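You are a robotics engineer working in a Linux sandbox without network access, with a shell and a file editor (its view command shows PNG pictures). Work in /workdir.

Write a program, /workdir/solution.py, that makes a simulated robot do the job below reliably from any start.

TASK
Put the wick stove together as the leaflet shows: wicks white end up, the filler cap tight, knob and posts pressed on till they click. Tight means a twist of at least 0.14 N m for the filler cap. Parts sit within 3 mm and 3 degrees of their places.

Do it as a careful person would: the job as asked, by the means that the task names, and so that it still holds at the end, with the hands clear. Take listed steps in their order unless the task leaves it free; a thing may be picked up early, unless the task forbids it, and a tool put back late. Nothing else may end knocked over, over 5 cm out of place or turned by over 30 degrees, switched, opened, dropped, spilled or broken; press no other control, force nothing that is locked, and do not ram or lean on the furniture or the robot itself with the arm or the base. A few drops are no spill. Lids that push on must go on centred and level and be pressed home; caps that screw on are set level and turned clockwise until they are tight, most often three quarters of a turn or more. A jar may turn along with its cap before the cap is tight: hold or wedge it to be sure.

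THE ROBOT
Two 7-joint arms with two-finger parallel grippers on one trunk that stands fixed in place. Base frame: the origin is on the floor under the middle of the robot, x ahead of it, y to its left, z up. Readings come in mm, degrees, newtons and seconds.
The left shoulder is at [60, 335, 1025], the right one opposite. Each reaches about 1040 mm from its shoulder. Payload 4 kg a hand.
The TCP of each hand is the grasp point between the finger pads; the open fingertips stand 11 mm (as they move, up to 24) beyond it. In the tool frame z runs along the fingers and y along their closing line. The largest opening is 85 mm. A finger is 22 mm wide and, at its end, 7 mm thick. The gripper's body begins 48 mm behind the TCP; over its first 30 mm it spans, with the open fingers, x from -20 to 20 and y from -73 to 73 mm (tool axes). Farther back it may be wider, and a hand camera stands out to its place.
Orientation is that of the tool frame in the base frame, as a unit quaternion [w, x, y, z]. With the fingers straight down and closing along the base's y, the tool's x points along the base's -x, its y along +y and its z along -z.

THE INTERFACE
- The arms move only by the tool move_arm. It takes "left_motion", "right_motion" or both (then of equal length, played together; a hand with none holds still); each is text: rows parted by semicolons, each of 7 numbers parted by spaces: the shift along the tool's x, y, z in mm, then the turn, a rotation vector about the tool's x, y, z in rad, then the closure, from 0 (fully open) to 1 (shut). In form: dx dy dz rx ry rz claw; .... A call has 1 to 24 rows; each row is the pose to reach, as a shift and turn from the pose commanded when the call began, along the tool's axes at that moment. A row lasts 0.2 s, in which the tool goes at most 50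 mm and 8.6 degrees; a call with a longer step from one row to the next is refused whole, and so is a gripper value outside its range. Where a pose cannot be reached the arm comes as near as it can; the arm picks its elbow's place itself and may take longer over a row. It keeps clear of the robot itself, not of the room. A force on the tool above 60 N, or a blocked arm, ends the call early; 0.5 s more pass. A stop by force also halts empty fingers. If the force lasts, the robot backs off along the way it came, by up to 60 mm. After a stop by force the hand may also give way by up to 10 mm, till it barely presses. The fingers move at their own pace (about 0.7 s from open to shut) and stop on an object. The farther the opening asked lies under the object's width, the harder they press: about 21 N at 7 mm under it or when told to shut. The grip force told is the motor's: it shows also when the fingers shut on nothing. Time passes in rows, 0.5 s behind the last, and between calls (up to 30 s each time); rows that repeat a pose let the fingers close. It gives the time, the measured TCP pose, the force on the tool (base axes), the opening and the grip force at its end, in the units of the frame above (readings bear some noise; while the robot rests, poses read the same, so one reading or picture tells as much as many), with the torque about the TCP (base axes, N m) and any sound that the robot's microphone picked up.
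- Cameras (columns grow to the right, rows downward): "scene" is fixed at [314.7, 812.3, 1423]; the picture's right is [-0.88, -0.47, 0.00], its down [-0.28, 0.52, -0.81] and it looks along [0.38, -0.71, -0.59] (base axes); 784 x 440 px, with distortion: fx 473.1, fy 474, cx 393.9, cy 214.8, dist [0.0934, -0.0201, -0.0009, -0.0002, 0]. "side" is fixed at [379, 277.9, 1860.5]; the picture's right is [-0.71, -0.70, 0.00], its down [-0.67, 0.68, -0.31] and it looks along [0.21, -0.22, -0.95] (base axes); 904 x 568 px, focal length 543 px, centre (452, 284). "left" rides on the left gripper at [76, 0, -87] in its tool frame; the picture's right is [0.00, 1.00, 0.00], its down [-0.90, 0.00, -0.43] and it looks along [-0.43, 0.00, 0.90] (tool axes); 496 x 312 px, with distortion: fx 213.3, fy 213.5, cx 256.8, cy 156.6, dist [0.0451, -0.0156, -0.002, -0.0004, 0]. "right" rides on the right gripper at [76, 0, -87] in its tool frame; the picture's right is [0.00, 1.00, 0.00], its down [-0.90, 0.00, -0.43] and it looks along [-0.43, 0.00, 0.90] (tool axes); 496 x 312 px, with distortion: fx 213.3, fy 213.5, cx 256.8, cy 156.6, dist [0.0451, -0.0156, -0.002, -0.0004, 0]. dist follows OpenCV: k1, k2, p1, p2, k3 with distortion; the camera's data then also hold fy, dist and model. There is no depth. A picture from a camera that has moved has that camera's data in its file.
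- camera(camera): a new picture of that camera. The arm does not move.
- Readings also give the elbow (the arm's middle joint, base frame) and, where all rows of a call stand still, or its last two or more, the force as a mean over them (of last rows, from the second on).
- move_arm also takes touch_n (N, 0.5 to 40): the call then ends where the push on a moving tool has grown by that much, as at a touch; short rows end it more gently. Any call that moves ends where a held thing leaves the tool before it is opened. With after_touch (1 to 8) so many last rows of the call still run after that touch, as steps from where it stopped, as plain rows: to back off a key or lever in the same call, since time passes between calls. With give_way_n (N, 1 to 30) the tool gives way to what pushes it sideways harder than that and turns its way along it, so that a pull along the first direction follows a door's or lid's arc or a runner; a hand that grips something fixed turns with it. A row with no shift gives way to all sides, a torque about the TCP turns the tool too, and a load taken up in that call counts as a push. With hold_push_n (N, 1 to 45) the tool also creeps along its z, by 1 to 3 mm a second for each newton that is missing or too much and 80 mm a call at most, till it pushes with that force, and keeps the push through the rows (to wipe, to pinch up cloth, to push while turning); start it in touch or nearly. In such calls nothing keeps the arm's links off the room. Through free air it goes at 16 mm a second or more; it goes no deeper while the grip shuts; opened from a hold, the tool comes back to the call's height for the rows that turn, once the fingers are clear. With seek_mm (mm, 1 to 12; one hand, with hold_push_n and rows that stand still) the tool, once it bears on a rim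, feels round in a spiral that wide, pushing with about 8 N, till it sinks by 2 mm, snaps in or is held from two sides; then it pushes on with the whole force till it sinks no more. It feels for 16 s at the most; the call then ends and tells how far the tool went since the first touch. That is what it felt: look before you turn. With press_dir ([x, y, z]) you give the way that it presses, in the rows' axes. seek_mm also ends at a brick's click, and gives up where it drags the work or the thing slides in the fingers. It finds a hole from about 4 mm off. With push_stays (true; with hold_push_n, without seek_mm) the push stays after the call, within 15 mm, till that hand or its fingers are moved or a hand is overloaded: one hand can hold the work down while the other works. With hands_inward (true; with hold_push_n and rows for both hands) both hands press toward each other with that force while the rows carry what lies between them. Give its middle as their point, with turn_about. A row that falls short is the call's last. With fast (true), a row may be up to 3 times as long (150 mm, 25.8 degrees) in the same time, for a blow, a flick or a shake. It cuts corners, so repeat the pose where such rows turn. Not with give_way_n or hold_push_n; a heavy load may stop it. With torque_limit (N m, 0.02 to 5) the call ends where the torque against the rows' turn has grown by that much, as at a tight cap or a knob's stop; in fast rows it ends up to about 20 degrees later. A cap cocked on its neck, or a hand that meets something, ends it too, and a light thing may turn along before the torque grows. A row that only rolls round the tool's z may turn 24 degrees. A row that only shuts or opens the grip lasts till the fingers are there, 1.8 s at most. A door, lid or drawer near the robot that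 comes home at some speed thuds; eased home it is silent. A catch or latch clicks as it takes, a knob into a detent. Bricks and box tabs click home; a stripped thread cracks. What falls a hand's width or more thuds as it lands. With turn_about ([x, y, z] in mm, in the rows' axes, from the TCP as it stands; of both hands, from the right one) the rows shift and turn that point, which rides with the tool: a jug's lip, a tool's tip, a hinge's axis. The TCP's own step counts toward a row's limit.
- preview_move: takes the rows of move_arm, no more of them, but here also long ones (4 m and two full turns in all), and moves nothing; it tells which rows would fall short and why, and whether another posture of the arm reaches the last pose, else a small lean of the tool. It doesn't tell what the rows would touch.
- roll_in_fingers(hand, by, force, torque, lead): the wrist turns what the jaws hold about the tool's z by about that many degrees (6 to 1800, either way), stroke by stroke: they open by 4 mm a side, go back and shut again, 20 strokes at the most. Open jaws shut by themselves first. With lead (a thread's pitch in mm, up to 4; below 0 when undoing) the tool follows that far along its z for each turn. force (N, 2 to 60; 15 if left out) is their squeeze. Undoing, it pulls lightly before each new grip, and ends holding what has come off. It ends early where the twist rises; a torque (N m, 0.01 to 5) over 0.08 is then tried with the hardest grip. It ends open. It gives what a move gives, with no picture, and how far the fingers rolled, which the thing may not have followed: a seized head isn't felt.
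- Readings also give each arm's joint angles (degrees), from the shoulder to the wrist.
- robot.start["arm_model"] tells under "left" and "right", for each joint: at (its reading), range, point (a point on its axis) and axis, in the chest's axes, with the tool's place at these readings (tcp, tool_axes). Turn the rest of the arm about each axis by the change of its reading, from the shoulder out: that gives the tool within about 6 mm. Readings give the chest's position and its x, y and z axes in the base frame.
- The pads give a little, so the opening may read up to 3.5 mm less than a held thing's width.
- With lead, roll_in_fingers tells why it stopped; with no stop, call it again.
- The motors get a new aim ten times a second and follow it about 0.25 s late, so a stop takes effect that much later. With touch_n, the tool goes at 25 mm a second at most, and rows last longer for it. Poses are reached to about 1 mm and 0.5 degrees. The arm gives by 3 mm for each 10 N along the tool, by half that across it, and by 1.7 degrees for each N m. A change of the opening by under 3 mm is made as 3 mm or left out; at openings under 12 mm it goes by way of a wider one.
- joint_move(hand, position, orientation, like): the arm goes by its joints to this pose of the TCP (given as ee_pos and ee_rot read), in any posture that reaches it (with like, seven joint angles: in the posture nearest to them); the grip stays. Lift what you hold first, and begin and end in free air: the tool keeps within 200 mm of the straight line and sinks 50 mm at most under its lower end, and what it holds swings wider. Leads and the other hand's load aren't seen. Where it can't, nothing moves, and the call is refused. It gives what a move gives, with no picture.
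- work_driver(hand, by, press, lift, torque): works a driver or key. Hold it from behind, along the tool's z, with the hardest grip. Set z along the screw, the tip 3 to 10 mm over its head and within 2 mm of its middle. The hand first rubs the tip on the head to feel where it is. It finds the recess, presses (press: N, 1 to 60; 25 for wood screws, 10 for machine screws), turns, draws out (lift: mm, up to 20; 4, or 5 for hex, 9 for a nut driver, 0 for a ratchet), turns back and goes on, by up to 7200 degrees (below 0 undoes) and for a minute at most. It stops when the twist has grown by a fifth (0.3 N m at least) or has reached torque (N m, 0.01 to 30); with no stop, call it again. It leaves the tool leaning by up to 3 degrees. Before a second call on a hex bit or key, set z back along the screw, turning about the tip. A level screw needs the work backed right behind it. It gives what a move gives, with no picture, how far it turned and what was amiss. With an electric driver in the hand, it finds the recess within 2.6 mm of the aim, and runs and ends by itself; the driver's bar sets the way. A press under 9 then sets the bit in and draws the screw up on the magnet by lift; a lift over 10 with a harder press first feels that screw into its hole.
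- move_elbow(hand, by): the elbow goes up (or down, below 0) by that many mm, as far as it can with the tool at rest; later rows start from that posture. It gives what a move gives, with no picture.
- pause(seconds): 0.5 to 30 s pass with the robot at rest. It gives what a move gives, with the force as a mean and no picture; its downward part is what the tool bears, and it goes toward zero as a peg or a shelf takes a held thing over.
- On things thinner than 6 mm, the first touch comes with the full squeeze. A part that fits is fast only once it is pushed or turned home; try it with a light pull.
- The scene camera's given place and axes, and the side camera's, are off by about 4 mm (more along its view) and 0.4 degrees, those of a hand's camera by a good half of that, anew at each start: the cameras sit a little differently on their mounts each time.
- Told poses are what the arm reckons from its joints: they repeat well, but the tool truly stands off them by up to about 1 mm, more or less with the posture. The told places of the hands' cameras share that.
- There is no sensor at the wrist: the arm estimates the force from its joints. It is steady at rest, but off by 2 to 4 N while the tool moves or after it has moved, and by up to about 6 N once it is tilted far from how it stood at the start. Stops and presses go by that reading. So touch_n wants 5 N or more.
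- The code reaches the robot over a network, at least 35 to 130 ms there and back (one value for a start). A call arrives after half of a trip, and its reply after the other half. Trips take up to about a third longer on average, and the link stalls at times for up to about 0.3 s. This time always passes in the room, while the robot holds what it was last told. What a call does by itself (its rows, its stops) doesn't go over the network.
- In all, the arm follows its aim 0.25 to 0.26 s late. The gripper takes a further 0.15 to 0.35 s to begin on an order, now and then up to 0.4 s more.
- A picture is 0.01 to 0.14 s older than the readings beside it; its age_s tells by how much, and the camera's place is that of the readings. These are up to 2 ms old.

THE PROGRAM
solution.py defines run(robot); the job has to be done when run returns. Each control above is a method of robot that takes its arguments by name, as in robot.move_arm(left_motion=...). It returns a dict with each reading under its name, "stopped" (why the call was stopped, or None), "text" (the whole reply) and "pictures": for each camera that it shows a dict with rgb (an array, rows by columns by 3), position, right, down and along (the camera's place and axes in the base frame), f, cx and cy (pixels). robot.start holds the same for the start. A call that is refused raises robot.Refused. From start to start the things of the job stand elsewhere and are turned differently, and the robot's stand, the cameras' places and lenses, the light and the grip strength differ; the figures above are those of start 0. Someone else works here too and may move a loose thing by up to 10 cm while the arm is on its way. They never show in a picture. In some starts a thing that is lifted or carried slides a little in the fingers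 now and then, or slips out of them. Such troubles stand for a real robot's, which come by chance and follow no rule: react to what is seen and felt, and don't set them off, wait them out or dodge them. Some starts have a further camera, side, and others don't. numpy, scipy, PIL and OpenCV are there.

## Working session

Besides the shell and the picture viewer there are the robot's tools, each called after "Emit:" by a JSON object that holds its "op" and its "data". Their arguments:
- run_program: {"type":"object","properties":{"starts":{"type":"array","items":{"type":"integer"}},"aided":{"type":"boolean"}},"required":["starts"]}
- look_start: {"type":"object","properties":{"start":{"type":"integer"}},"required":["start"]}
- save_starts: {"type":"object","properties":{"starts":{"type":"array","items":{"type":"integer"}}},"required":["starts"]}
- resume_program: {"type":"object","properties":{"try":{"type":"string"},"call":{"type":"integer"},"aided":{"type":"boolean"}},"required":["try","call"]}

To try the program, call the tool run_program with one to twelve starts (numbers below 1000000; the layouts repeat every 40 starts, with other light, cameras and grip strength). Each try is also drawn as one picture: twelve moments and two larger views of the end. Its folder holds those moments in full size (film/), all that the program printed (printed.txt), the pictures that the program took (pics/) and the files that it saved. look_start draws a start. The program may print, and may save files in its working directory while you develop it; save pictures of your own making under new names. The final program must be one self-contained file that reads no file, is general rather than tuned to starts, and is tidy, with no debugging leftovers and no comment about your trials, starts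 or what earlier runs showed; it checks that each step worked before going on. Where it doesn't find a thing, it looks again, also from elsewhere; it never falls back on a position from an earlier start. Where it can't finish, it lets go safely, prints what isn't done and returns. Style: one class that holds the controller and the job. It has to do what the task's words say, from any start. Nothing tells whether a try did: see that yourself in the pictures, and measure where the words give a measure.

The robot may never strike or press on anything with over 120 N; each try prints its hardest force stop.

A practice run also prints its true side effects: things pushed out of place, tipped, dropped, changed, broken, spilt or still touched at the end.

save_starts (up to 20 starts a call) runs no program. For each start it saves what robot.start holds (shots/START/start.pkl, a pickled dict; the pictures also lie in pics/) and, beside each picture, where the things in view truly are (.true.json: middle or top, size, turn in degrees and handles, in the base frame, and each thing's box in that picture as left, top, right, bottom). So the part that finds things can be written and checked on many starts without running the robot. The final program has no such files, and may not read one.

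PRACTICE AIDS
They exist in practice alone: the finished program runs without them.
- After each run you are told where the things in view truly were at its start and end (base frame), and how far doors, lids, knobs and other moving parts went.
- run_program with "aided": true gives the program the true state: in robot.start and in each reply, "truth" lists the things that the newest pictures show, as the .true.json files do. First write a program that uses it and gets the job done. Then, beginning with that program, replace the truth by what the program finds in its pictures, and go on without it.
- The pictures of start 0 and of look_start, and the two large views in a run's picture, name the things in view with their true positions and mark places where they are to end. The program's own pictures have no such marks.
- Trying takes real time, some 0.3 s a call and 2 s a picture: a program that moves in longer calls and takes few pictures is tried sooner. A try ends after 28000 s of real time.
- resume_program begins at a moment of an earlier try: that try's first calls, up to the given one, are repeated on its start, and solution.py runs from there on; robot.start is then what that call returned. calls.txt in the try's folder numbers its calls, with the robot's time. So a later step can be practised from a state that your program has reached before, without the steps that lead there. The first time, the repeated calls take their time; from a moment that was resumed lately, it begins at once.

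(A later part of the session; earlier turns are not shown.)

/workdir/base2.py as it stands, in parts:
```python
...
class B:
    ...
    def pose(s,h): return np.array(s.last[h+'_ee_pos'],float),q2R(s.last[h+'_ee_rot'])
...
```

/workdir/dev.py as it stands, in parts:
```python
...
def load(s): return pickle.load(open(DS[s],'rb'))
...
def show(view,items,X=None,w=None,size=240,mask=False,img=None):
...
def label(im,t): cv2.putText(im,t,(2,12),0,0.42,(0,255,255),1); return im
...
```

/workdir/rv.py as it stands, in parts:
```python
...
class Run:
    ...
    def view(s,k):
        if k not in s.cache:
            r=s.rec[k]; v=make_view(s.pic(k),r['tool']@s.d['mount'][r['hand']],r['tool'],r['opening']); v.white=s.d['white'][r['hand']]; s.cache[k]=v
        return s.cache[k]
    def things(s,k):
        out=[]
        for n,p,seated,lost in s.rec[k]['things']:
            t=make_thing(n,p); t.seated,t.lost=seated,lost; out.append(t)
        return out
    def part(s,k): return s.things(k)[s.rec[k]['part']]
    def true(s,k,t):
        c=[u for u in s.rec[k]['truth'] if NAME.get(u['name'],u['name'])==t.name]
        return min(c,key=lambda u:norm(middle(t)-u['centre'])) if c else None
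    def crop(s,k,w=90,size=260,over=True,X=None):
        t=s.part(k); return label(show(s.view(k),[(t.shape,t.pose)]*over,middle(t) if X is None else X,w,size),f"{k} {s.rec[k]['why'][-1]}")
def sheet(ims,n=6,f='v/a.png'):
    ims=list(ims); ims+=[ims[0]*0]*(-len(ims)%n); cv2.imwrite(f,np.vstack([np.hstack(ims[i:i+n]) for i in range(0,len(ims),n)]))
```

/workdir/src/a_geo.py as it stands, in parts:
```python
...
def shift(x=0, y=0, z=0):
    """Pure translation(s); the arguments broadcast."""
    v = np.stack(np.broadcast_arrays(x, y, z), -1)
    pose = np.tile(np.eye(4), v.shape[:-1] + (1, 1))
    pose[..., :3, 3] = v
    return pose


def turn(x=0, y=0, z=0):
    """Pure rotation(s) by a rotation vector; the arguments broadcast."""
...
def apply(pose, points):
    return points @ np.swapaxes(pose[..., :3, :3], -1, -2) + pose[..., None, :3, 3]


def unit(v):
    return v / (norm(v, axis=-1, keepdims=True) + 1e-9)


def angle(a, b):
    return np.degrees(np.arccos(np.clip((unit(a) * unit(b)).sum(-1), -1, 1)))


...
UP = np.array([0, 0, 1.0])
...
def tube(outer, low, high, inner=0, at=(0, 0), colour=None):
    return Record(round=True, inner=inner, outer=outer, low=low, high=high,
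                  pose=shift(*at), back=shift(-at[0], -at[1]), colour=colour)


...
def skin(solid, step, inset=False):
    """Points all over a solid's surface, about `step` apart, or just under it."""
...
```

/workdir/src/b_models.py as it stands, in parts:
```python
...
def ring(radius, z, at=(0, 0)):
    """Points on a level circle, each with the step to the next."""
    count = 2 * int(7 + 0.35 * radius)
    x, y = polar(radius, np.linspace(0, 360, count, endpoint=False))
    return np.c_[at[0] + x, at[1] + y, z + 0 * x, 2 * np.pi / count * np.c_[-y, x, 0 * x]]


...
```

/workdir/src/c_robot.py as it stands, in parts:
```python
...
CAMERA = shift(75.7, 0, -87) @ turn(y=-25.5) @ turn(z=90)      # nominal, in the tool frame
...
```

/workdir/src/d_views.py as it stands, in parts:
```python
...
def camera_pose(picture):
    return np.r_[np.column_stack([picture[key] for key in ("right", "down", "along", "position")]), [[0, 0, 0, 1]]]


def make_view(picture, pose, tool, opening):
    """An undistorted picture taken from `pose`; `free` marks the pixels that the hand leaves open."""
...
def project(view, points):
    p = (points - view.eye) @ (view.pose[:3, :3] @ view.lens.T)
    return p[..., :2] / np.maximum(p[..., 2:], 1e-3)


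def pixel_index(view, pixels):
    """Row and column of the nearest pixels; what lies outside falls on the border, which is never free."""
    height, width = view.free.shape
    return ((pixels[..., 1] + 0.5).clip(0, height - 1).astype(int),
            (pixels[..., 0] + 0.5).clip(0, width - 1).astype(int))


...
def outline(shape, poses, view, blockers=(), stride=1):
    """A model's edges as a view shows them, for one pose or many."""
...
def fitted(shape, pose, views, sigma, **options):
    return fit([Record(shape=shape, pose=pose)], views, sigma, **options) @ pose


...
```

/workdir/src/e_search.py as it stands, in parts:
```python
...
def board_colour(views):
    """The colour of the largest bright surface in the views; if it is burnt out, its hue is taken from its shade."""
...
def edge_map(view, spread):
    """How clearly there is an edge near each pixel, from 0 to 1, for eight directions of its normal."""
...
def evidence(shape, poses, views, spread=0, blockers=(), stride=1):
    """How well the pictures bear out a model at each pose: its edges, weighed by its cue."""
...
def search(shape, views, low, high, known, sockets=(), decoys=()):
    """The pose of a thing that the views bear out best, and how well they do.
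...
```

```bash
cd /workdir; sed -n '/locate post rack/,$p' runs/020_start11/log.txt | cut -c1-190; grep -B3 -A6 "no way" runs/020_start12/log.txt | cut -c1-190
```

```text
419/92 locate post rack [ -60.7 -349.2   81.9] T0 {'ev': 0.24, 's': 0.24} 
439/100  plan post right c1.5 w12/28 pitch30 at[  6.1  -6.1 152.9] drop0
444/101  pick ev0.23 moved[ 0.4 -0.3 -0.9] w12.0 f29.6 err[-0.4  0.2  0.1] T0/0
445/101    ! ['stopped in row 4 (right hand): the held thing left the tool']
445/101 TROUBLE bring>insert>travel it slipped out of the fingers {'ev': 0.23, 's': 0.24}
451/103   find_in_holes True {'ev': 0.33, 's': 0.24} cpu12
451/103  locate post [ -60.4 -309.6   81.8] T0 {'ev': 0.33, 's': 0.24} err[-0.3  0.2  1. ] T0/0 cpu12
451/103  plan post right c1.5 w12/28 pitch30 at[  6.1  -6.1 152.9] drop0
456/104  pick ev0.23 moved[ 0.1 -1.  -0.1] w12.0 f29.7 err[-0.3 -0.3  0.9] T1/0
460/105    sight hold[-0.6 -0.5 -0.3]r[ 0.2 -0.3  0.1] err[-0.5 -0.5  0.3] T0/0
463/106   register [-0.6  0.8  0.2]r[ 0.1 -0.   0.1] err[-0.5 -0.   0.7] T0/0
465/106    tap True z63.1 F[3.1, -1.2, 2.7]
466/106    ! ['heard: snap']
466/106  press True F[-1.2, -4.0, 19.6]
470/107  confirm ev0.22 misfit0.16 err[ 0.5 -0.2 -0. ] T0/0
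470/107  plan post right c0.5 w12/28 pitch15 at[  1.9  -1.9 147.8] drop0
477/108  pick ev0.16 moved[-0.3  0.1 -0.9] w12.0 f30.8 err[-105.7 -427.4  -62.9] T0/0
480/109    sight hold[-0.3  0.5  0.1]r[-0.2 -0.2 -0.1] err[-171.1  -78.2   26.7] T0/0
483/110   register [-0.4  0.  -0.2]r[-0.   0.   0.2] err[-134.6  -78.2   22.2] T0/0
485/110    tap True z62.0 F[2.5, -1.2, 1.4]
486/110    ! ['heard: snap']
486/110  press True F[-1.3, -5.2, 22.1]
490/111  confirm ev0.16 misfit0.07 err[-134.9  -78.1   -0.1] T0/0
490/111  plan post right c1.5 w12/28 pitch30 at[  6.1   6.1 152.9] drop0
497/112  pick ev0.21 moved[ 1.1  2.5 -0.3] w12.0 f29.7 err[-105.1 -466.2  -62.4] T1/0
500/113    sight hold[-6.5 -0.1 -3.8]r[ 0.  -2.9  0. ] err[  19.  -143.6   28.2] T3/0
503/114   register [-0.6  0.1  0.1]r[-0.  -0.1  0.1] err[   1.1 -156.1   22.6] T0/0
505/114    tap True z80.1 F[3.3, -0.2, 1.5]
508/114    tap True z76.6 F[2.9, -0.1, 1.2]
511/114    tap True z76.2 F[3.1, -0.6, 1.3]
514/114    tap True z75.3 F[2.6, 0.0, -0.1]
517/114    ! ['stopped in row 22 (right hand): the held thing left the tool']
517/114 TROUBLE bring>insert it slipped out of the fingers {'ev': 0.21, 's': 0.24}
523/116   find_in_holes False {'ev': 0.05, 's': 0.24}
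547/126 TROUBLE bring>locate it isn't where it seemed to be {'ev': 0.05, 's': 0.15}
547/126   find_in_holes False {'ev': 0.05, 's': 0.15}
571/136 TROUBLE bring>locate it isn't where it seemed to be {'ev': 0.05, 's': 0.16}
578/138   find_in_holes False {'ev': 0.04, 's': 0.16}
602/148  locate post [ -69.2 -358.2   38.8] T90 {'ev': 0.04, 's': 0.17} err[-114.  -436.3 -105.1] T90/0 cpu82
602/148  plan post right c4.7 w12/28 pitch45 at[ -6.1  10.5 150.2] drop0
605/149 TROUBLE bring>pick it is no longer in its place {'ev': 0.02, 's': 0.17}
612/151   find_in_holes False {'ev': 0.06, 's': 0.17}
636/161  locate post [ -69.7 -359.4   39.1] T90 {'ev': 0.06, 's': 0.14} err[-114.5 -437.6 -104.8] T90/0 cpu88
636/161  plan post right c4.1 w12/28 pitch45 at[  5.1 -19.   93.3] drop0
638/162 TROUBLE bring>pick it is no longer in its place {'ev': 0.05, 's': 0.14}
645/164   find_in_holes False {'ev': 0.05, 's': 0.14}
670/174  locate post [ -70.7 -357.7   38.5] T90 {'ev': 0.05, 's': 0.16} err[-115.6 -435.9 -105.4] T90/0 cpu85
670/174  plan post right c4.1 w12/28 pitch45 at[-13.9  13.9  93.3] drop0
673/175 TROUBLE bring>pick it is no longer in its place {'ev': 0.05, 's': 0.16}
680/177   find_in_holes False {'ev': 0.05, 's': 0.16}
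704/187  locate post [ -69.9 -366.1   38.8] T90 {'ev': 0.05, 's': 0.16} err[-114.8 -444.3 -105.1] T90/0 cpu84
704/187  plan post right c4.8 w12/28 pitch60 at[ 0.  21.4 87.9] drop0
707/188 TROUBLE bring>pick it is no longer in its place {'ev': 0.04, 's': 0.16}
713/190   find_in_holes False {'ev': 0.05, 's': 0.16}
737/200  locate post [ -69.4 -359.2   38.9] T90 {'ev': 0.05, 's': 0.15} err[-114.2 -437.4 -105. ] T90/0 cpu82
737/200  plan post right c4.6 w12/28 pitch45 at[ -3.1  11.7 150.2] drop0
740/201 TROUBLE bring>pick it is no longer in its place {'ev': 0.02, 's': 0.15}
747/203   find_in_holes False {'ev': 0.05, 's': 0.15}
772/213  locate post [ -70.7 -378.5   40.9] T90 {'ev': 0.05, 's': 0.15} err[-115.6 -456.6 -103. ] T90/0 cpu76
772/213  plan post right c3.9 w12/28 pitch45 at[ -4.4 -16.5  93.3] drop0
774/214 TROUBLE bring>pick it is no longer in its place {'ev': 0.08, 's': 0.15}
777/214 END t2187.4 real2867 cpu791
551/126  confirm ev0.2 misfit0.21 err[   0.4 -155.5    0.2] T1/0
556/128  locate pan support [ 43.7 346.5  10.3] T180 {'ev': 0.2, 's': 0.27} err[0.2 0.  1.7] T180/0
556/128  plan pan support none
556/128 TROUBLE bring>lay_aside there is no way to take it {'ev': 0.2, 's': 0.27}
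560/130  locate pan support [ 43.7 346.9   9.1] T0 {'ev': 0.2, 's': 0.58} err[0.2 0.5 0.5] T0/0
560/130  plan pan support left c1.2 w3.6/19.6 pitch15 at[-22.5 -38.9  33.3] drop0
565/131  pick ev0.39 moved[-0.  -0.2 -0. ] w4.0 f39.9 err[0.2 0.3 0.4] T0/0
568/132    sight hold[-0.8 -0.   0.4]r[-0.  -1.8  0.1] err[-0.2 -0.5  0.4] T2/0
571/133   register [-0.9  0.   0. ]r[-0. -0.  0.] err[ 0.3 -0.3  0. ] T0/2
573/133    tap True z217.0 F[1.2, 2.0, -1.5]
```

```bash
cd /workdir; cat > z1.py <<'E'
from rv import *
R=Run('020_start38')
ims=[R.crop(k,w=60,size=250,over=False) for k in (17,18,20,21,22,23)]
R=Run('020_start9')
ks=[k for k,r in R.rec.items() if r['part']<len(r['things']) and R.part(k).name in('knob','filler cap') and r['why'][-1] in('look_closely','pick')]
print(ks)
ims+=[R.crop(k,w=60,size=250,over=False) for k in ks[:12]]
R=Run('020_start11')
ims+=[R.crop(k,w=260,size=250,over=o) for k in (112,113,114) for o in (True,False)]
sheet(ims,6)
sheet([label(show(R.view(k),[]),str(k)) for k in range(115,127)],3,'v/b.png')
E
python z1.py
```

```text
[11, 12, 13, 17, 18, 19, 20, 21, 22]
```

View /workdir/v/a.png

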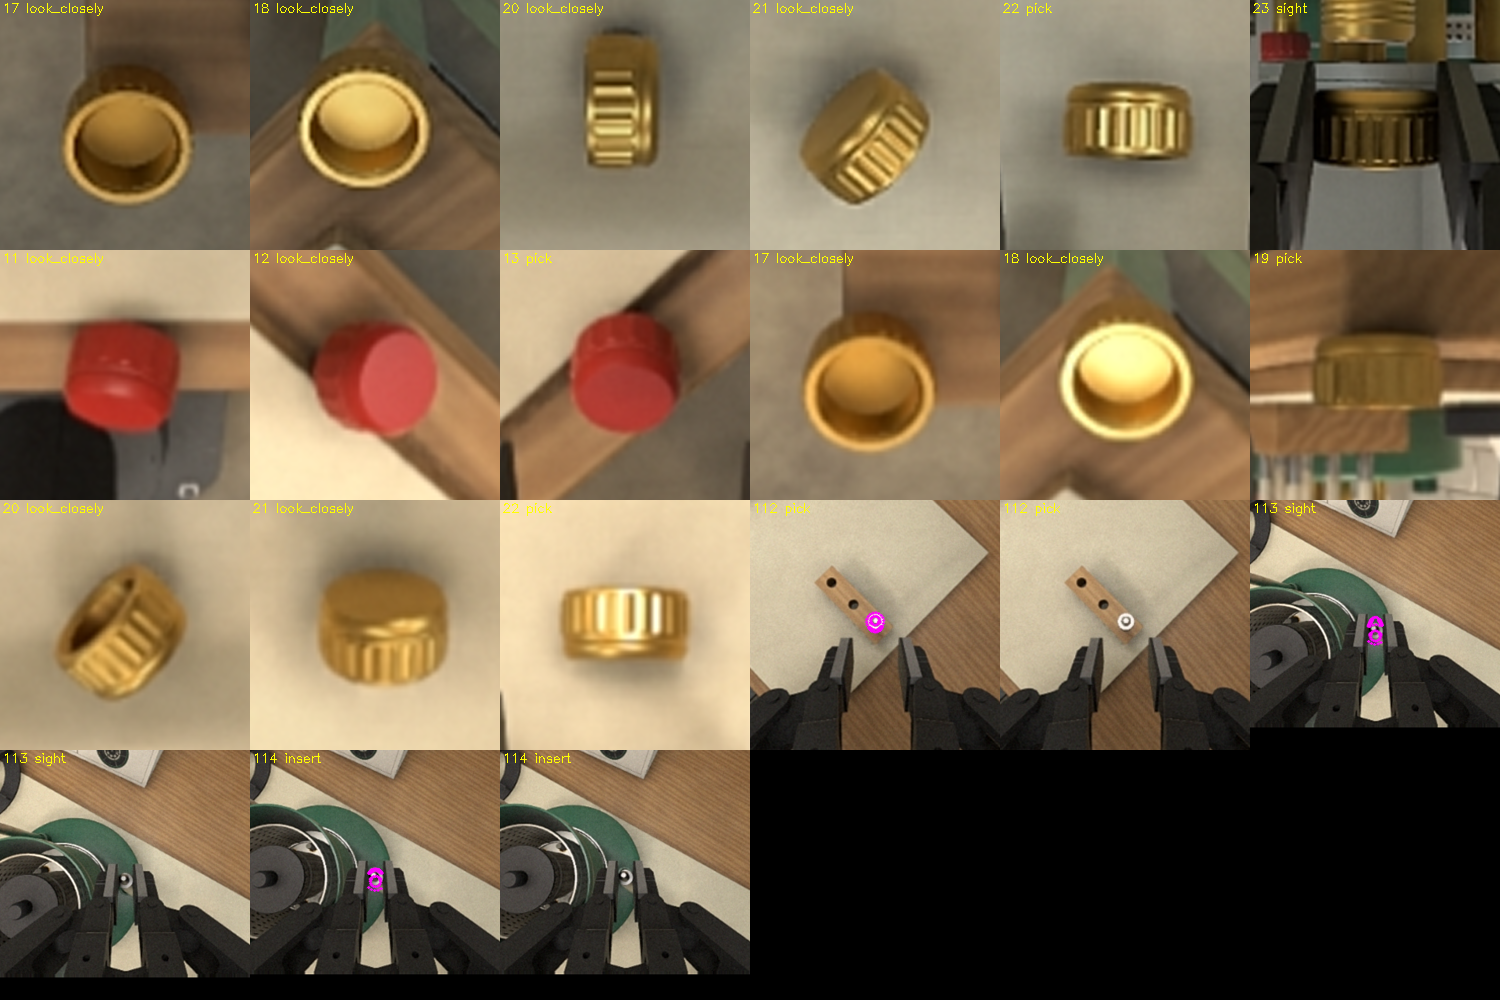

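View /workdir/v/b.png

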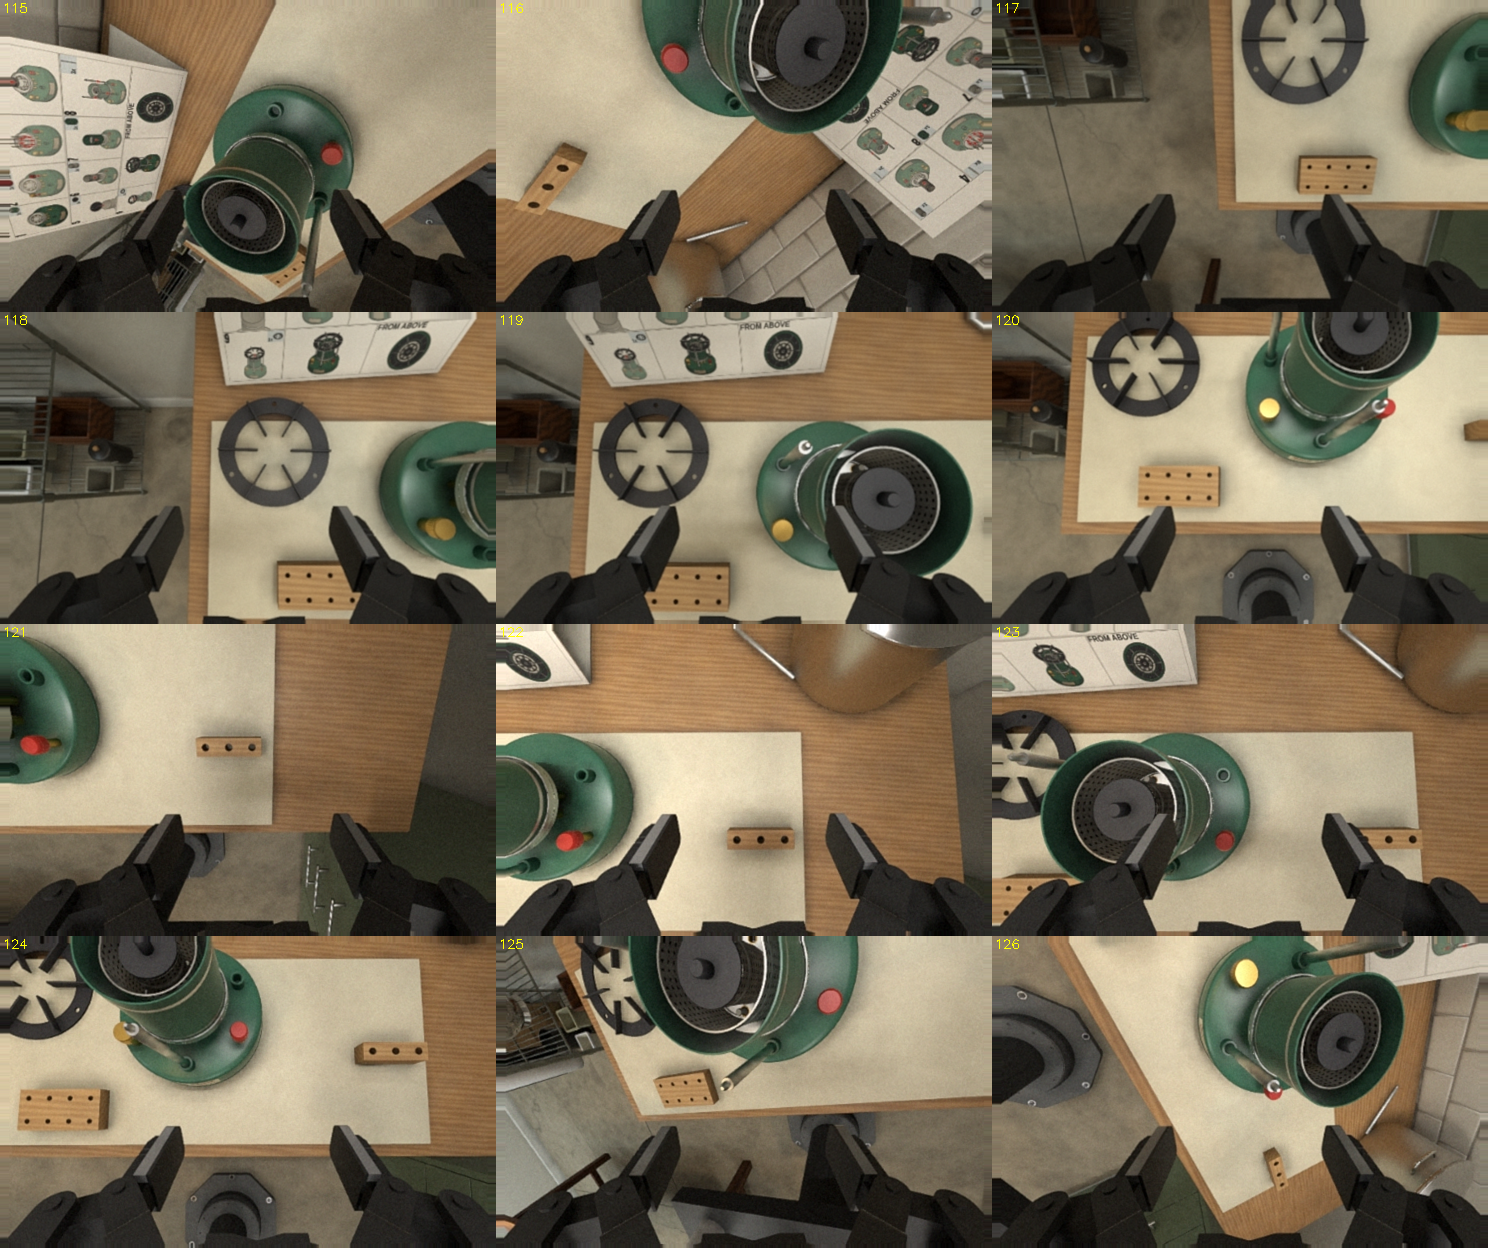

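```bash
cd /workdir; cat > z8.py <<'E'
from rv import *
import re,sys
rows=[]
for d in sorted(glob.glob(sys.argv[2])):
    if not os.path.exists(d+'/rec.pkl'): continue
    D=pickle.load(open(d+'/rec.pkl','rb')); rec={r['k']:r for r in D['rec']}; L=open(d+'/log.txt').read().split('\n')
    for i,l in enumerate(L):
        m=re.match(r'\d+/(\d+) +sight hold\[(.*?)\]r\[(.*?)\]',l)
        if not m: continue
        r=rec[int(m[1])]; name,hold,g=r['load']
        if name!=sys.argv[1]: continue
        eye=apply(inv(hold),D['mount'][r['hand']][:3,3][None])[0]; a=angle(eye,UP)
        taps=[]
        for x in L[i+2:]:
            t=re.search(r'tap (\w+) z([\d.]+)',x)
            if not t: break
            taps.append(float(t[2]))
        rows.append((round(a),d[5:],int(m[1]),np.array(m[2].split(),float),np.array(m[3].split(),float)[1],taps))
for r in sorted(rows,key=lambda r:r[0]):
    if sys.argv[1]=='post' or len(r[5])!=1: print(*r)
print(len(rows),np.unique([r[0] for r in rows],return_counts=True))
E
python z8.py post 'runs/0[12][90]_*'; python z8.py wick 'runs/0[12][90]_*'
```

```text
2 019_start21 96 [-2.8 -0.  -1.3] -1.3 [77.8, 63.3]
2 020_start15 110 [-4.2 -0.2 -2.2] -1.9 [77.6, 77.3, 77.5, 77.6, 77.5, 62.8]
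2 020_start4 113 [-5.   0.  -2.7] -2.2 [78.1, 63.7]
3 019_start0 105 [-2.3  0.1 -2.2] -1.2 [77.5, 63.2]
3 019_start0 115 [-0.7  0.1 -0.4] -0.3 [63.2]
3 019_start19 114 [-1.2 -0.4 -0.9] -0.5 [62.5]
3 020_start11 105 [-0.6 -0.5 -0.3] -0.3 [63.1]
3 020_start11 113 [-6.5 -0.1 -3.8] -2.9 [80.1, 76.6, 76.2, 75.3]
3 020_start12 116 [-1.  -0.1 -0.6] -0.7 [63.6]
3 020_start12 124 [-1.2 -0.6 -0.6] -0.7 [62.3]
3 020_start15 102 [ 1.6 -0.6  0.7] 0.7 [63.7]
3 020_start27 102 [-1.7 -0.1 -1. ] -0.9 [63.4]
3 020_start27 112 [-1.5  0.7 -0.9] -0.7 [62.7]
3 020_start6 102 [-0.7 -0.3 -0.4] -0.6 [63.9]
3 020_start6 110 [-2.7 -0.  -1.3] -1.3 [77.3, 62.9]
3 020_start9 113 [-0.5  0.1 -0.3] -0.2 [62.9]
4 019_start13 105 [-1.6 -0.1 -0.9] -0.8 [64.2]
4 020_start12 120 [-2.5 -0.2 -1.4] -1.3 [62.8]
10 019_start10 96 [-0.3 -0.1 -0.2] -0.1 [64.5]
10 019_start21 104 [-0.4  0.  -0.3] -0.1 [63.7]
10 020_start38 185 [ 0.  -0.7  0.3] -0.0 [63.2]
10 020_start38 189 [0.  0.  0.3] -0.1 [63.2]
10 020_start5 123 [2.4 0.3 0.6] 1.0 [62.4]
10 020_start9 109 [ 0.9 -0.2  0.5] 0.3 [63.4]
11 019_start0 109 [-0.7 -0.5 -0.3] -0.3 [63.0]
11 019_start13 109 [-0.8  0.2  0.2] -0.4 [63.1]
11 019_start13 113 [-0.9  0.4 -0.1] -0.5 [64.5]
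11 019_start19 118 [-0.7  1.8 -0.3] -0.2 [62.9]
11 019_start19 122 [-3.9  0.3 -0.9] -1.7 [62.7]
11 019_start5 112 [ 0.3 -0.3  0. ] 0.1 [63.4]
11 020_start11 109 [-0.3  0.5  0.1] -0.2 [62.0]
11 020_start15 106 [ 0.4 -1.7  0. ] 0.2 [63.4]
11 020_start27 106 [-1.   1.1 -0.2] -0.4 [62.4]
11 020_start38 181 [ 3.  -0.   0.1] 1.5 [64.5]
11 020_start4 121 [-0.7  0.3 -0.2] -0.3 [63.6]
11 020_start5 113 [-0.1 -0.8 -0.1] -0.0 [62.9]
11 020_start5 119 [ 0.9 -0.5  0.4] 0.3 [62.7]
11 020_start6 106 [-1.1  0.  -0.2] -0.4 [63.9]
11 020_start9 105 [ 1.1 -0.2 -0. ] 0.6 [63.8]
18 019_start10 100 [-0.5  0.5 -0.4] -0.1 [63.6]
18 019_start10 104 [ 1.6  0.2 -0.5] 0.7 [64.5]
18 019_start21 100 [-1.9  0.7  0.2] -0.9 [63.3]
18 020_start4 117 [-2.1  0.4 -0.3] -0.8 [63.5]
43 (array([ 2,  3,  4, 10, 11, 18]), array([ 3, 13,  2,  6, 15,  4]))
136 (array([ 4,  5, 14, 15, 16, 25, 26, 27, 36, 47, 48]), array([15, 11,  9, 43,  4, 17, 27,  2,  5,  1,  2]))
```

```bash
cd /workdir; cat > z9.py <<'E'
from rv import *
import sys
def cases():
    for d in sorted(glob.glob('runs/0[12][90]_*')):
        if not os.path.exists(d+'/rec.pkl'): continue
        R=Run(d[5:]); seen=set()
        for k,r in R.rec.items():
            if r['why'][-1]=='pick' and R.part(k).name in('knob','filler cap') and R.rec[k-1]['why'][-1]=='look_closely':
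                t=R.part(k); u=R.true(k-1,t); key=(t.name,u and u['tilt'])
                if key in seen or not u: continue
                seen.add(key); yield d[5:],k,t,u,[R.view(k-2),R.view(k-1)],[x for i,x in enumerate(R.things(k)) if i!=r['part']]
def mouth(sh,P,V,known,r):
    m=Record(solids=sh.solids,edges=ring(r,0),middle=sh.middle); f=n=0
    m.solids=[Record(**{**vars(s),'colour':None}) for s in sh.solids]
    for v in V:
        e=outline(m,P,v,known); layer=np.round(np.arctan2(e.normals[...,1],e.normals[...,0])/np.pi*8).astype(int)%8
        f+=(edge_map(v,1)[(*pixel_index(v,e.pixels),layer)]*e.seen).mean(); n+=e.seen.mean()
    return f/max(n,1e-6),n
for tag,k,t,u,V,known in cases():
    sh=t.shape; out=f"{tag} {k} {t.name[:4]} T{u['tilt']}"
    for P in (t.pose,t.pose@shift(*sh.middle)@turn(y=180)@shift(*-sh.middle)):
        P=fitted(sh,P,V,[5,5,5,10,10,10],blockers=known); a,n=mouth(sh,P,V,known,3.2 if t.name=='knob' else 11.5)
        out+=f" | T{angle(P[:3,2],UP):3.0f} ev{evidence(sh,P,V,0,known):.2f} m{a:.2f} n{n:.1f}"
    if u['tilt']>0 or k%3==0 or 1: print(out)
E
python z9.py | sort -k3,3 -k4,4
```

```text
019_start0 17 fill T0 | T  5 ev0.33 m0.00 n0.0 | T172 ev0.23 m0.23 n2.0
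019_start10 17 fill T0 | T  3 ev0.32 m0.00 n0.0 | T173 ev0.24 m0.25 n2.0
019_start13 17 fill T0 | T  3 ev0.45 m0.00 n0.0 | T173 ev0.35 m0.24 n2.0
019_start19 17 fill T0 | T  3 ev0.47 m0.00 n0.0 | T179 ev0.33 m0.18 n2.0
019_start21 17 fill T0 | T  4 ev0.30 m0.00 n0.0 | T174 ev0.24 m0.26 n2.0
019_start27 17 fill T0 | T  2 ev0.29 m0.00 n0.0 | T174 ev0.23 m0.25 n2.0
019_start5 17 fill T0 | T  2 ev0.39 m0.00 n0.0 | T177 ev0.31 m0.25 n2.0
020_start11 19 fill T0 | T  2 ev0.31 m0.00 n0.0 | T174 ev0.25 m0.28 n2.0
020_start12 19 fill T0 | T  3 ev0.30 m0.00 n0.0 | T173 ev0.23 m0.24 n2.0
020_start15 19 fill T0 | T  1 ev0.28 m0.00 n0.0 | T175 ev0.24 m0.27 n2.0
020_start27 19 fill T0 | T  4 ev0.31 m0.00 n0.0 | T174 ev0.23 m0.23 n2.0
020_start4 19 fill T0 | T  4 ev0.31 m0.00 n0.0 | T174 ev0.25 m0.30 n2.0
020_start5 19 fill T0 | T  3 ev0.40 m0.00 n0.0 | T175 ev0.32 m0.26 n2.0
019_start9 20 fill T180 | T179 ev0.31 m0.41 n2.0 | T  5 ev0.28 m0.00 n0.0
020_start38 19 fill T180 | T180 ev0.35 m0.43 n2.0 | T  5 ev0.34 m0.00 n0.0
020_start9 19 fill T180 | T179 ev0.31 m0.45 n2.0 | T  5 ev0.26 m0.00 n0.0
020_start6 19 fill T28 | T 30 ev0.39 m0.00 n0.0 | T149 ev0.32 m0.21 n2.0
019_start9 23 fill T90 | T 92 ev0.39 m0.46 n1.0 | T 92 ev0.36 m0.37 n1.0
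020_start38 22 fill T90 | T 93 ev0.42 m0.51 n2.0 | T 90 ev0.35 m0.57 n0.5
020_start9 22 fill T90 | T 92 ev0.40 m0.51 n1.0 | T 91 ev0.38 m0.35 n1.0
019_start0 11 knob T0 | T  2 ev0.54 m0.00 n0.0 | T178 ev0.39 m0.04 n2.0
019_start10 11 knob T0 | T  1 ev0.48 m0.00 n0.0 | T178 ev0.34 m0.04 n2.0
019_start13 11 knob T0 | T  1 ev0.52 m0.00 n0.0 | T177 ev0.35 m0.01 n2.0
019_start19 11 knob T0 | T  0 ev0.56 m0.00 n0.0 | T179 ev0.45 m0.02 n2.0
019_start21 11 knob T0 | T  1 ev0.52 m0.00 n0.0 | T177 ev0.44 m0.01 n2.0
019_start27 11 knob T0 | T  1 ev0.51 m0.00 n0.0 | T179 ev0.39 m0.02 n2.0
020_start11 13 knob T0 | T  1 ev0.43 m0.00 n0.0 | T170 ev0.35 m0.03 n2.0
020_start12 13 knob T0 | T  0 ev0.56 m0.00 n0.0 | T179 ev0.41 m0.01 n2.0
020_start15 13 knob T0 | T  2 ev0.50 m0.00 n0.0 | T175 ev0.37 m0.03 n2.0
020_start27 13 knob T0 | T  1 ev0.51 m0.00 n0.0 | T178 ev0.40 m0.02 n2.0
020_start38 13 knob T0 | T  1 ev0.52 m0.00 n0.0 | T180 ev0.37 m0.01 n2.0
020_start4 13 knob T0 | T  1 ev0.51 m0.00 n0.0 | T178 ev0.42 m0.03 n2.0
020_start6 13 knob T0 | T  1 ev0.53 m0.00 n0.0 | T179 ev0.36 m0.02 n2.0
019_start9 11 knob T40 | T146 ev0.39 m0.05 n2.0 | T 28 ev0.35 m0.00 n0.0
020_start9 13 knob T40 | T 39 ev0.40 m0.00 n0.0 | T142 ev0.36 m0.12 n2.0
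019_start5 11 knob T86 | T 88 ev0.30 m0.28 n1.0 | T 86 ev0.26 m0.42 n1.0
020_start5 13 knob T86 | T 87 ev0.27 m0.27 n0.9 | T 85 ev0.28 m0.45 n1.0
019_start9 14 knob T90 | T 90 ev0.37 m0.39 n1.0 | T 95 ev0.33 m0.14 n1.0
```

```bash
cd /workdir; cat > z10.py <<'E'
exec(open('z9.py').read().split('def mouth')[0])
for tag,k,t,u,V,known in cases():
    sh=t.shape; out=f"{tag} {k} {t.name[:4]} T{u['tilt']} est{angle(t.pose[:3,2],UP):.0f}"
    rho=7 if t.name=='knob' else 11.5
    for z,s in((0,-1),(sh.height,1)):
        pts=apply(t.pose,skin(tube(rho,z,z),1.5)); out+=' |'
        for v in V:
            f=s*t.pose[:3,2]@unit(v.eye-pts.mean(0))
            if f>0.15:
                L=v.image.max(2)[pixel_index(v,project(v,pts))]+10; a,b=np.percentile(L,[8,75]); out+=f" f{f:.2f}:{1-a/b:.2f}"
    print(out)
E
python z10.py | sort -k3,3 -k4,4
```

```text
019_start0 17 fill T0 est4 | | f0.88:0.08 f0.86:0.02
019_start10 17 fill T0 est3 | | f0.88:0.10 f0.87:0.02
019_start13 17 fill T0 est0 | | f0.88:0.06 f0.89:0.03
019_start19 17 fill T0 est0 | | f0.88:0.06 f0.88:0.07
019_start21 17 fill T0 est4 | | f0.90:0.08 f0.84:0.01
019_start27 17 fill T0 est0 | | f0.88:0.06 f0.88:0.01
019_start5 17 fill T0 est2 | | f0.88:0.01 f0.85:0.01
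020_start11 19 fill T0 est2 | | f0.86:0.03 f0.87:0.01
020_start12 19 fill T0 est0 | | f0.87:0.11 f0.88:0.01
020_start15 19 fill T0 est0 | | f0.87:0.01 f0.87:0.01
020_start27 19 fill T0 est3 | | f0.89:0.06 f0.85:0.01
020_start4 19 fill T0 est0 | | f0.87:0.05 f0.88:0.02
020_start5 19 fill T0 est2 | | f0.88:0.01 f0.85:0.01
019_start9 20 fill T180 est180 | f0.88:0.37 f0.88:0.50 |
020_start38 19 fill T180 est180 | f0.87:0.51 f0.88:0.56 |
020_start9 19 fill T180 est180 | f0.87:0.41 f0.88:0.46 |
020_start6 19 fill T28 est30 | | f0.63:0.10 f1.00:0.08
019_start9 23 fill T90 est90 | f0.30:0.51 | f0.43:0.12
020_start38 22 fill T90 est93 | f0.32:0.17 |
020_start9 22 fill T90 est90 | f0.30:0.54 | f0.44:0.14
019_start0 11 knob T0 est0 | | f0.88:0.10 f0.88:0.11
019_start10 11 knob T0 est0 | | f0.82:0.05 f0.89:0.05
019_start13 11 knob T0 est0 | | f0.88:0.06 f0.83:0.04
019_start19 11 knob T0 est0 | | f0.93:0.02 f0.82:0.03
019_start21 11 knob T0 est1 | | f0.87:0.07 f0.89:0.10
019_start27 11 knob T0 est0 | | f0.88:0.06 f0.89:0.04
020_start11 13 knob T0 est0 | | f0.88:0.07 f0.88:0.03
020_start12 13 knob T0 est0 | | f0.87:0.05 f0.88:0.03
020_start15 13 knob T0 est0 | | f0.88:0.02 f0.89:0.03
020_start27 13 knob T0 est0 | | f0.88:0.07 f0.89:0.03
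020_start38 13 knob T0 est0 | | f0.88:0.05 f0.82:0.13
020_start4 13 knob T0 est1 | | f0.87:0.06 f0.88:0.10
020_start6 13 knob T0 est1 | | f0.82:0.09 f0.83:0.05
019_start9 11 knob T40 est146 | f0.61:0.02 f0.62:0.04 |
020_start9 13 knob T40 est38 | | f0.38:0.04 f0.81:0.03
019_start5 11 knob T86 est90 | f0.41:0.36 |
020_start5 13 knob T86 est90 | f0.41:0.37 |
019_start9 14 knob T90 est90 | f0.28:0.26 | f0.40:0.11
```

```bash
cd /workdir; cat > z11.py <<'E'
from rv import *
d='runs/020_start2'
files=[f for f in sorted(glob.glob(d+'/pics/*.png'),key=lambda f:int(os.path.basename(f).split('_')[0])) if not os.path.basename(f).startswith('000_')]
sheet([label(cv2.imread(files[k-1]),str(k)) for k in (69,70,75,76,77,78,79,80,89)],3)
E
python z11.py
```

```text
(no output)
```

View /workdir/v/a.png

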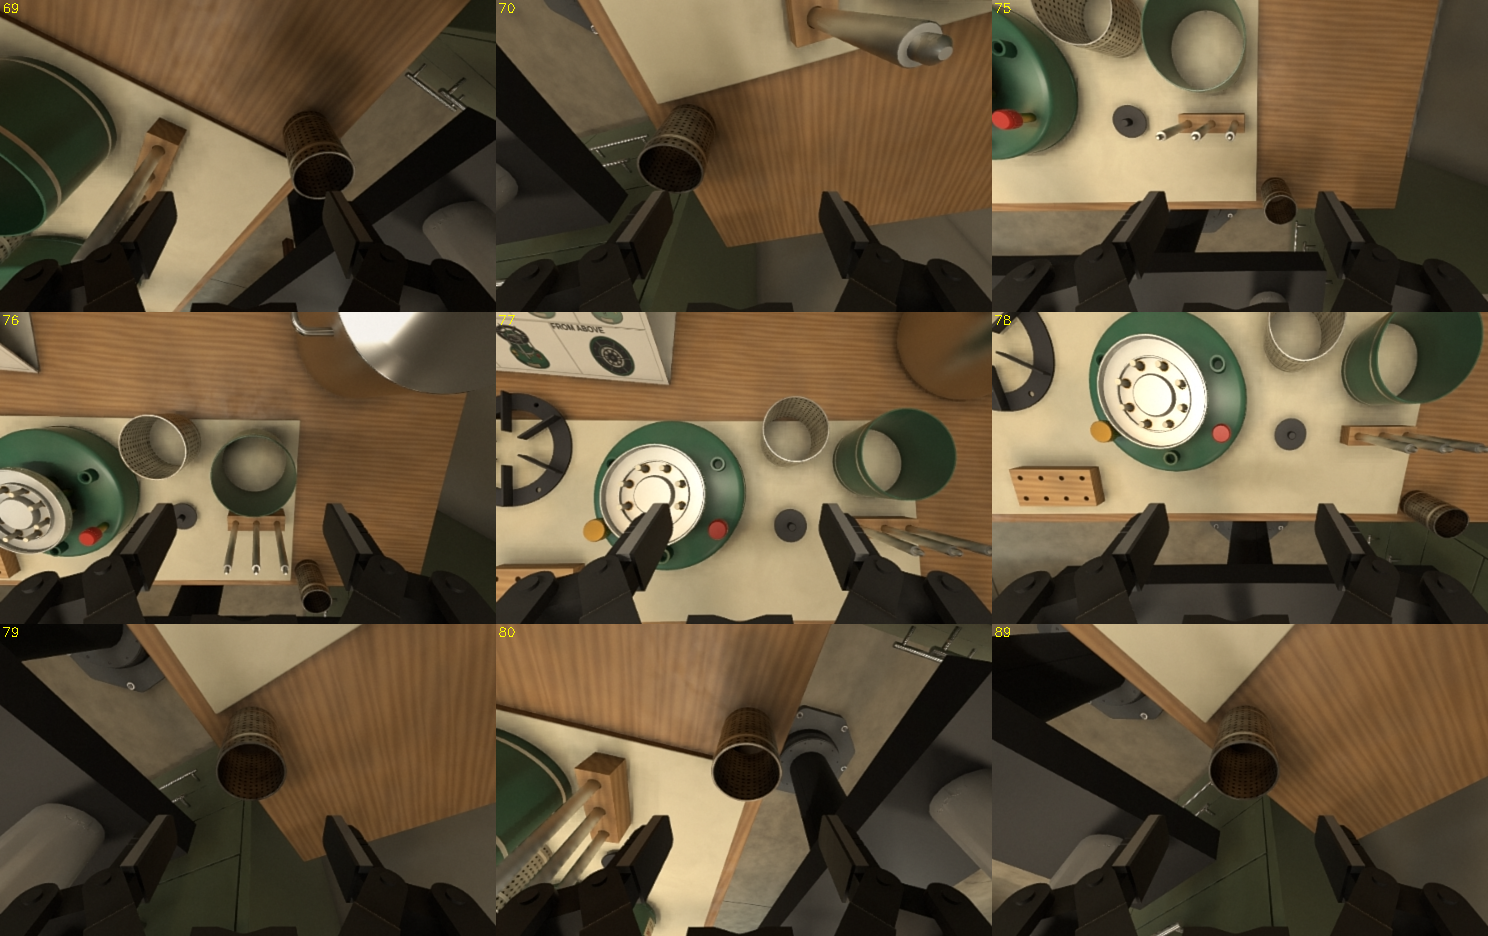

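```bash
cd /workdir; cat > z12.py <<'E'
from rv import *
def raw(d,ks,wk):
    files=[f for f in sorted(glob.glob(d+'/pics/*.png'),key=lambda f:int(os.path.basename(f).split('_')[0])) if not os.path.basename(f).startswith('000_')]
    def v(k):
        f=files[k-1]; p=json.load(open(f[:-4]+'.json')); p['rgb']=np.array(Image.open(f).convert('RGB')); T=camera_pose(p)@inv(CAMERA); return make_view(p,camera_pose(p),T,85)
    W=board_colour([v(k) for k in wk]); V=[v(k) for k in ks]
    for x in V: x.white=W
    return V
if __name__=='__main__':
    V=raw('runs/020_start2',(75,79,80),(5,6,7,8))+raw('runs/020_start3',(5,),(5,6,7,8))
    ims=[]
    for v in V:
        r,g,b=np.log((cv2.GaussianBlur(v.image,(0,0),1.5)+8)/(v.white+8)).transpose(2,0,1)
        cm=lambda a,lo,hi: cv2.applyColorMap(((a-lo)/(hi-lo)*255).clip(0,255).astype(np.uint8),cv2.COLORMAP_JET)
        ims+=[label(cm(r-g,-0.1,0.5),'r-g -0.1..0.5'),label(cm(b-g,-0.5,0.1),'b-g -0.5..0.1'),label(cm((r+g+b)/3,-2.5,0),'-2.5..0')]
    sheet(ims,3)
E
python z12.py
```

```text
(no output)
```

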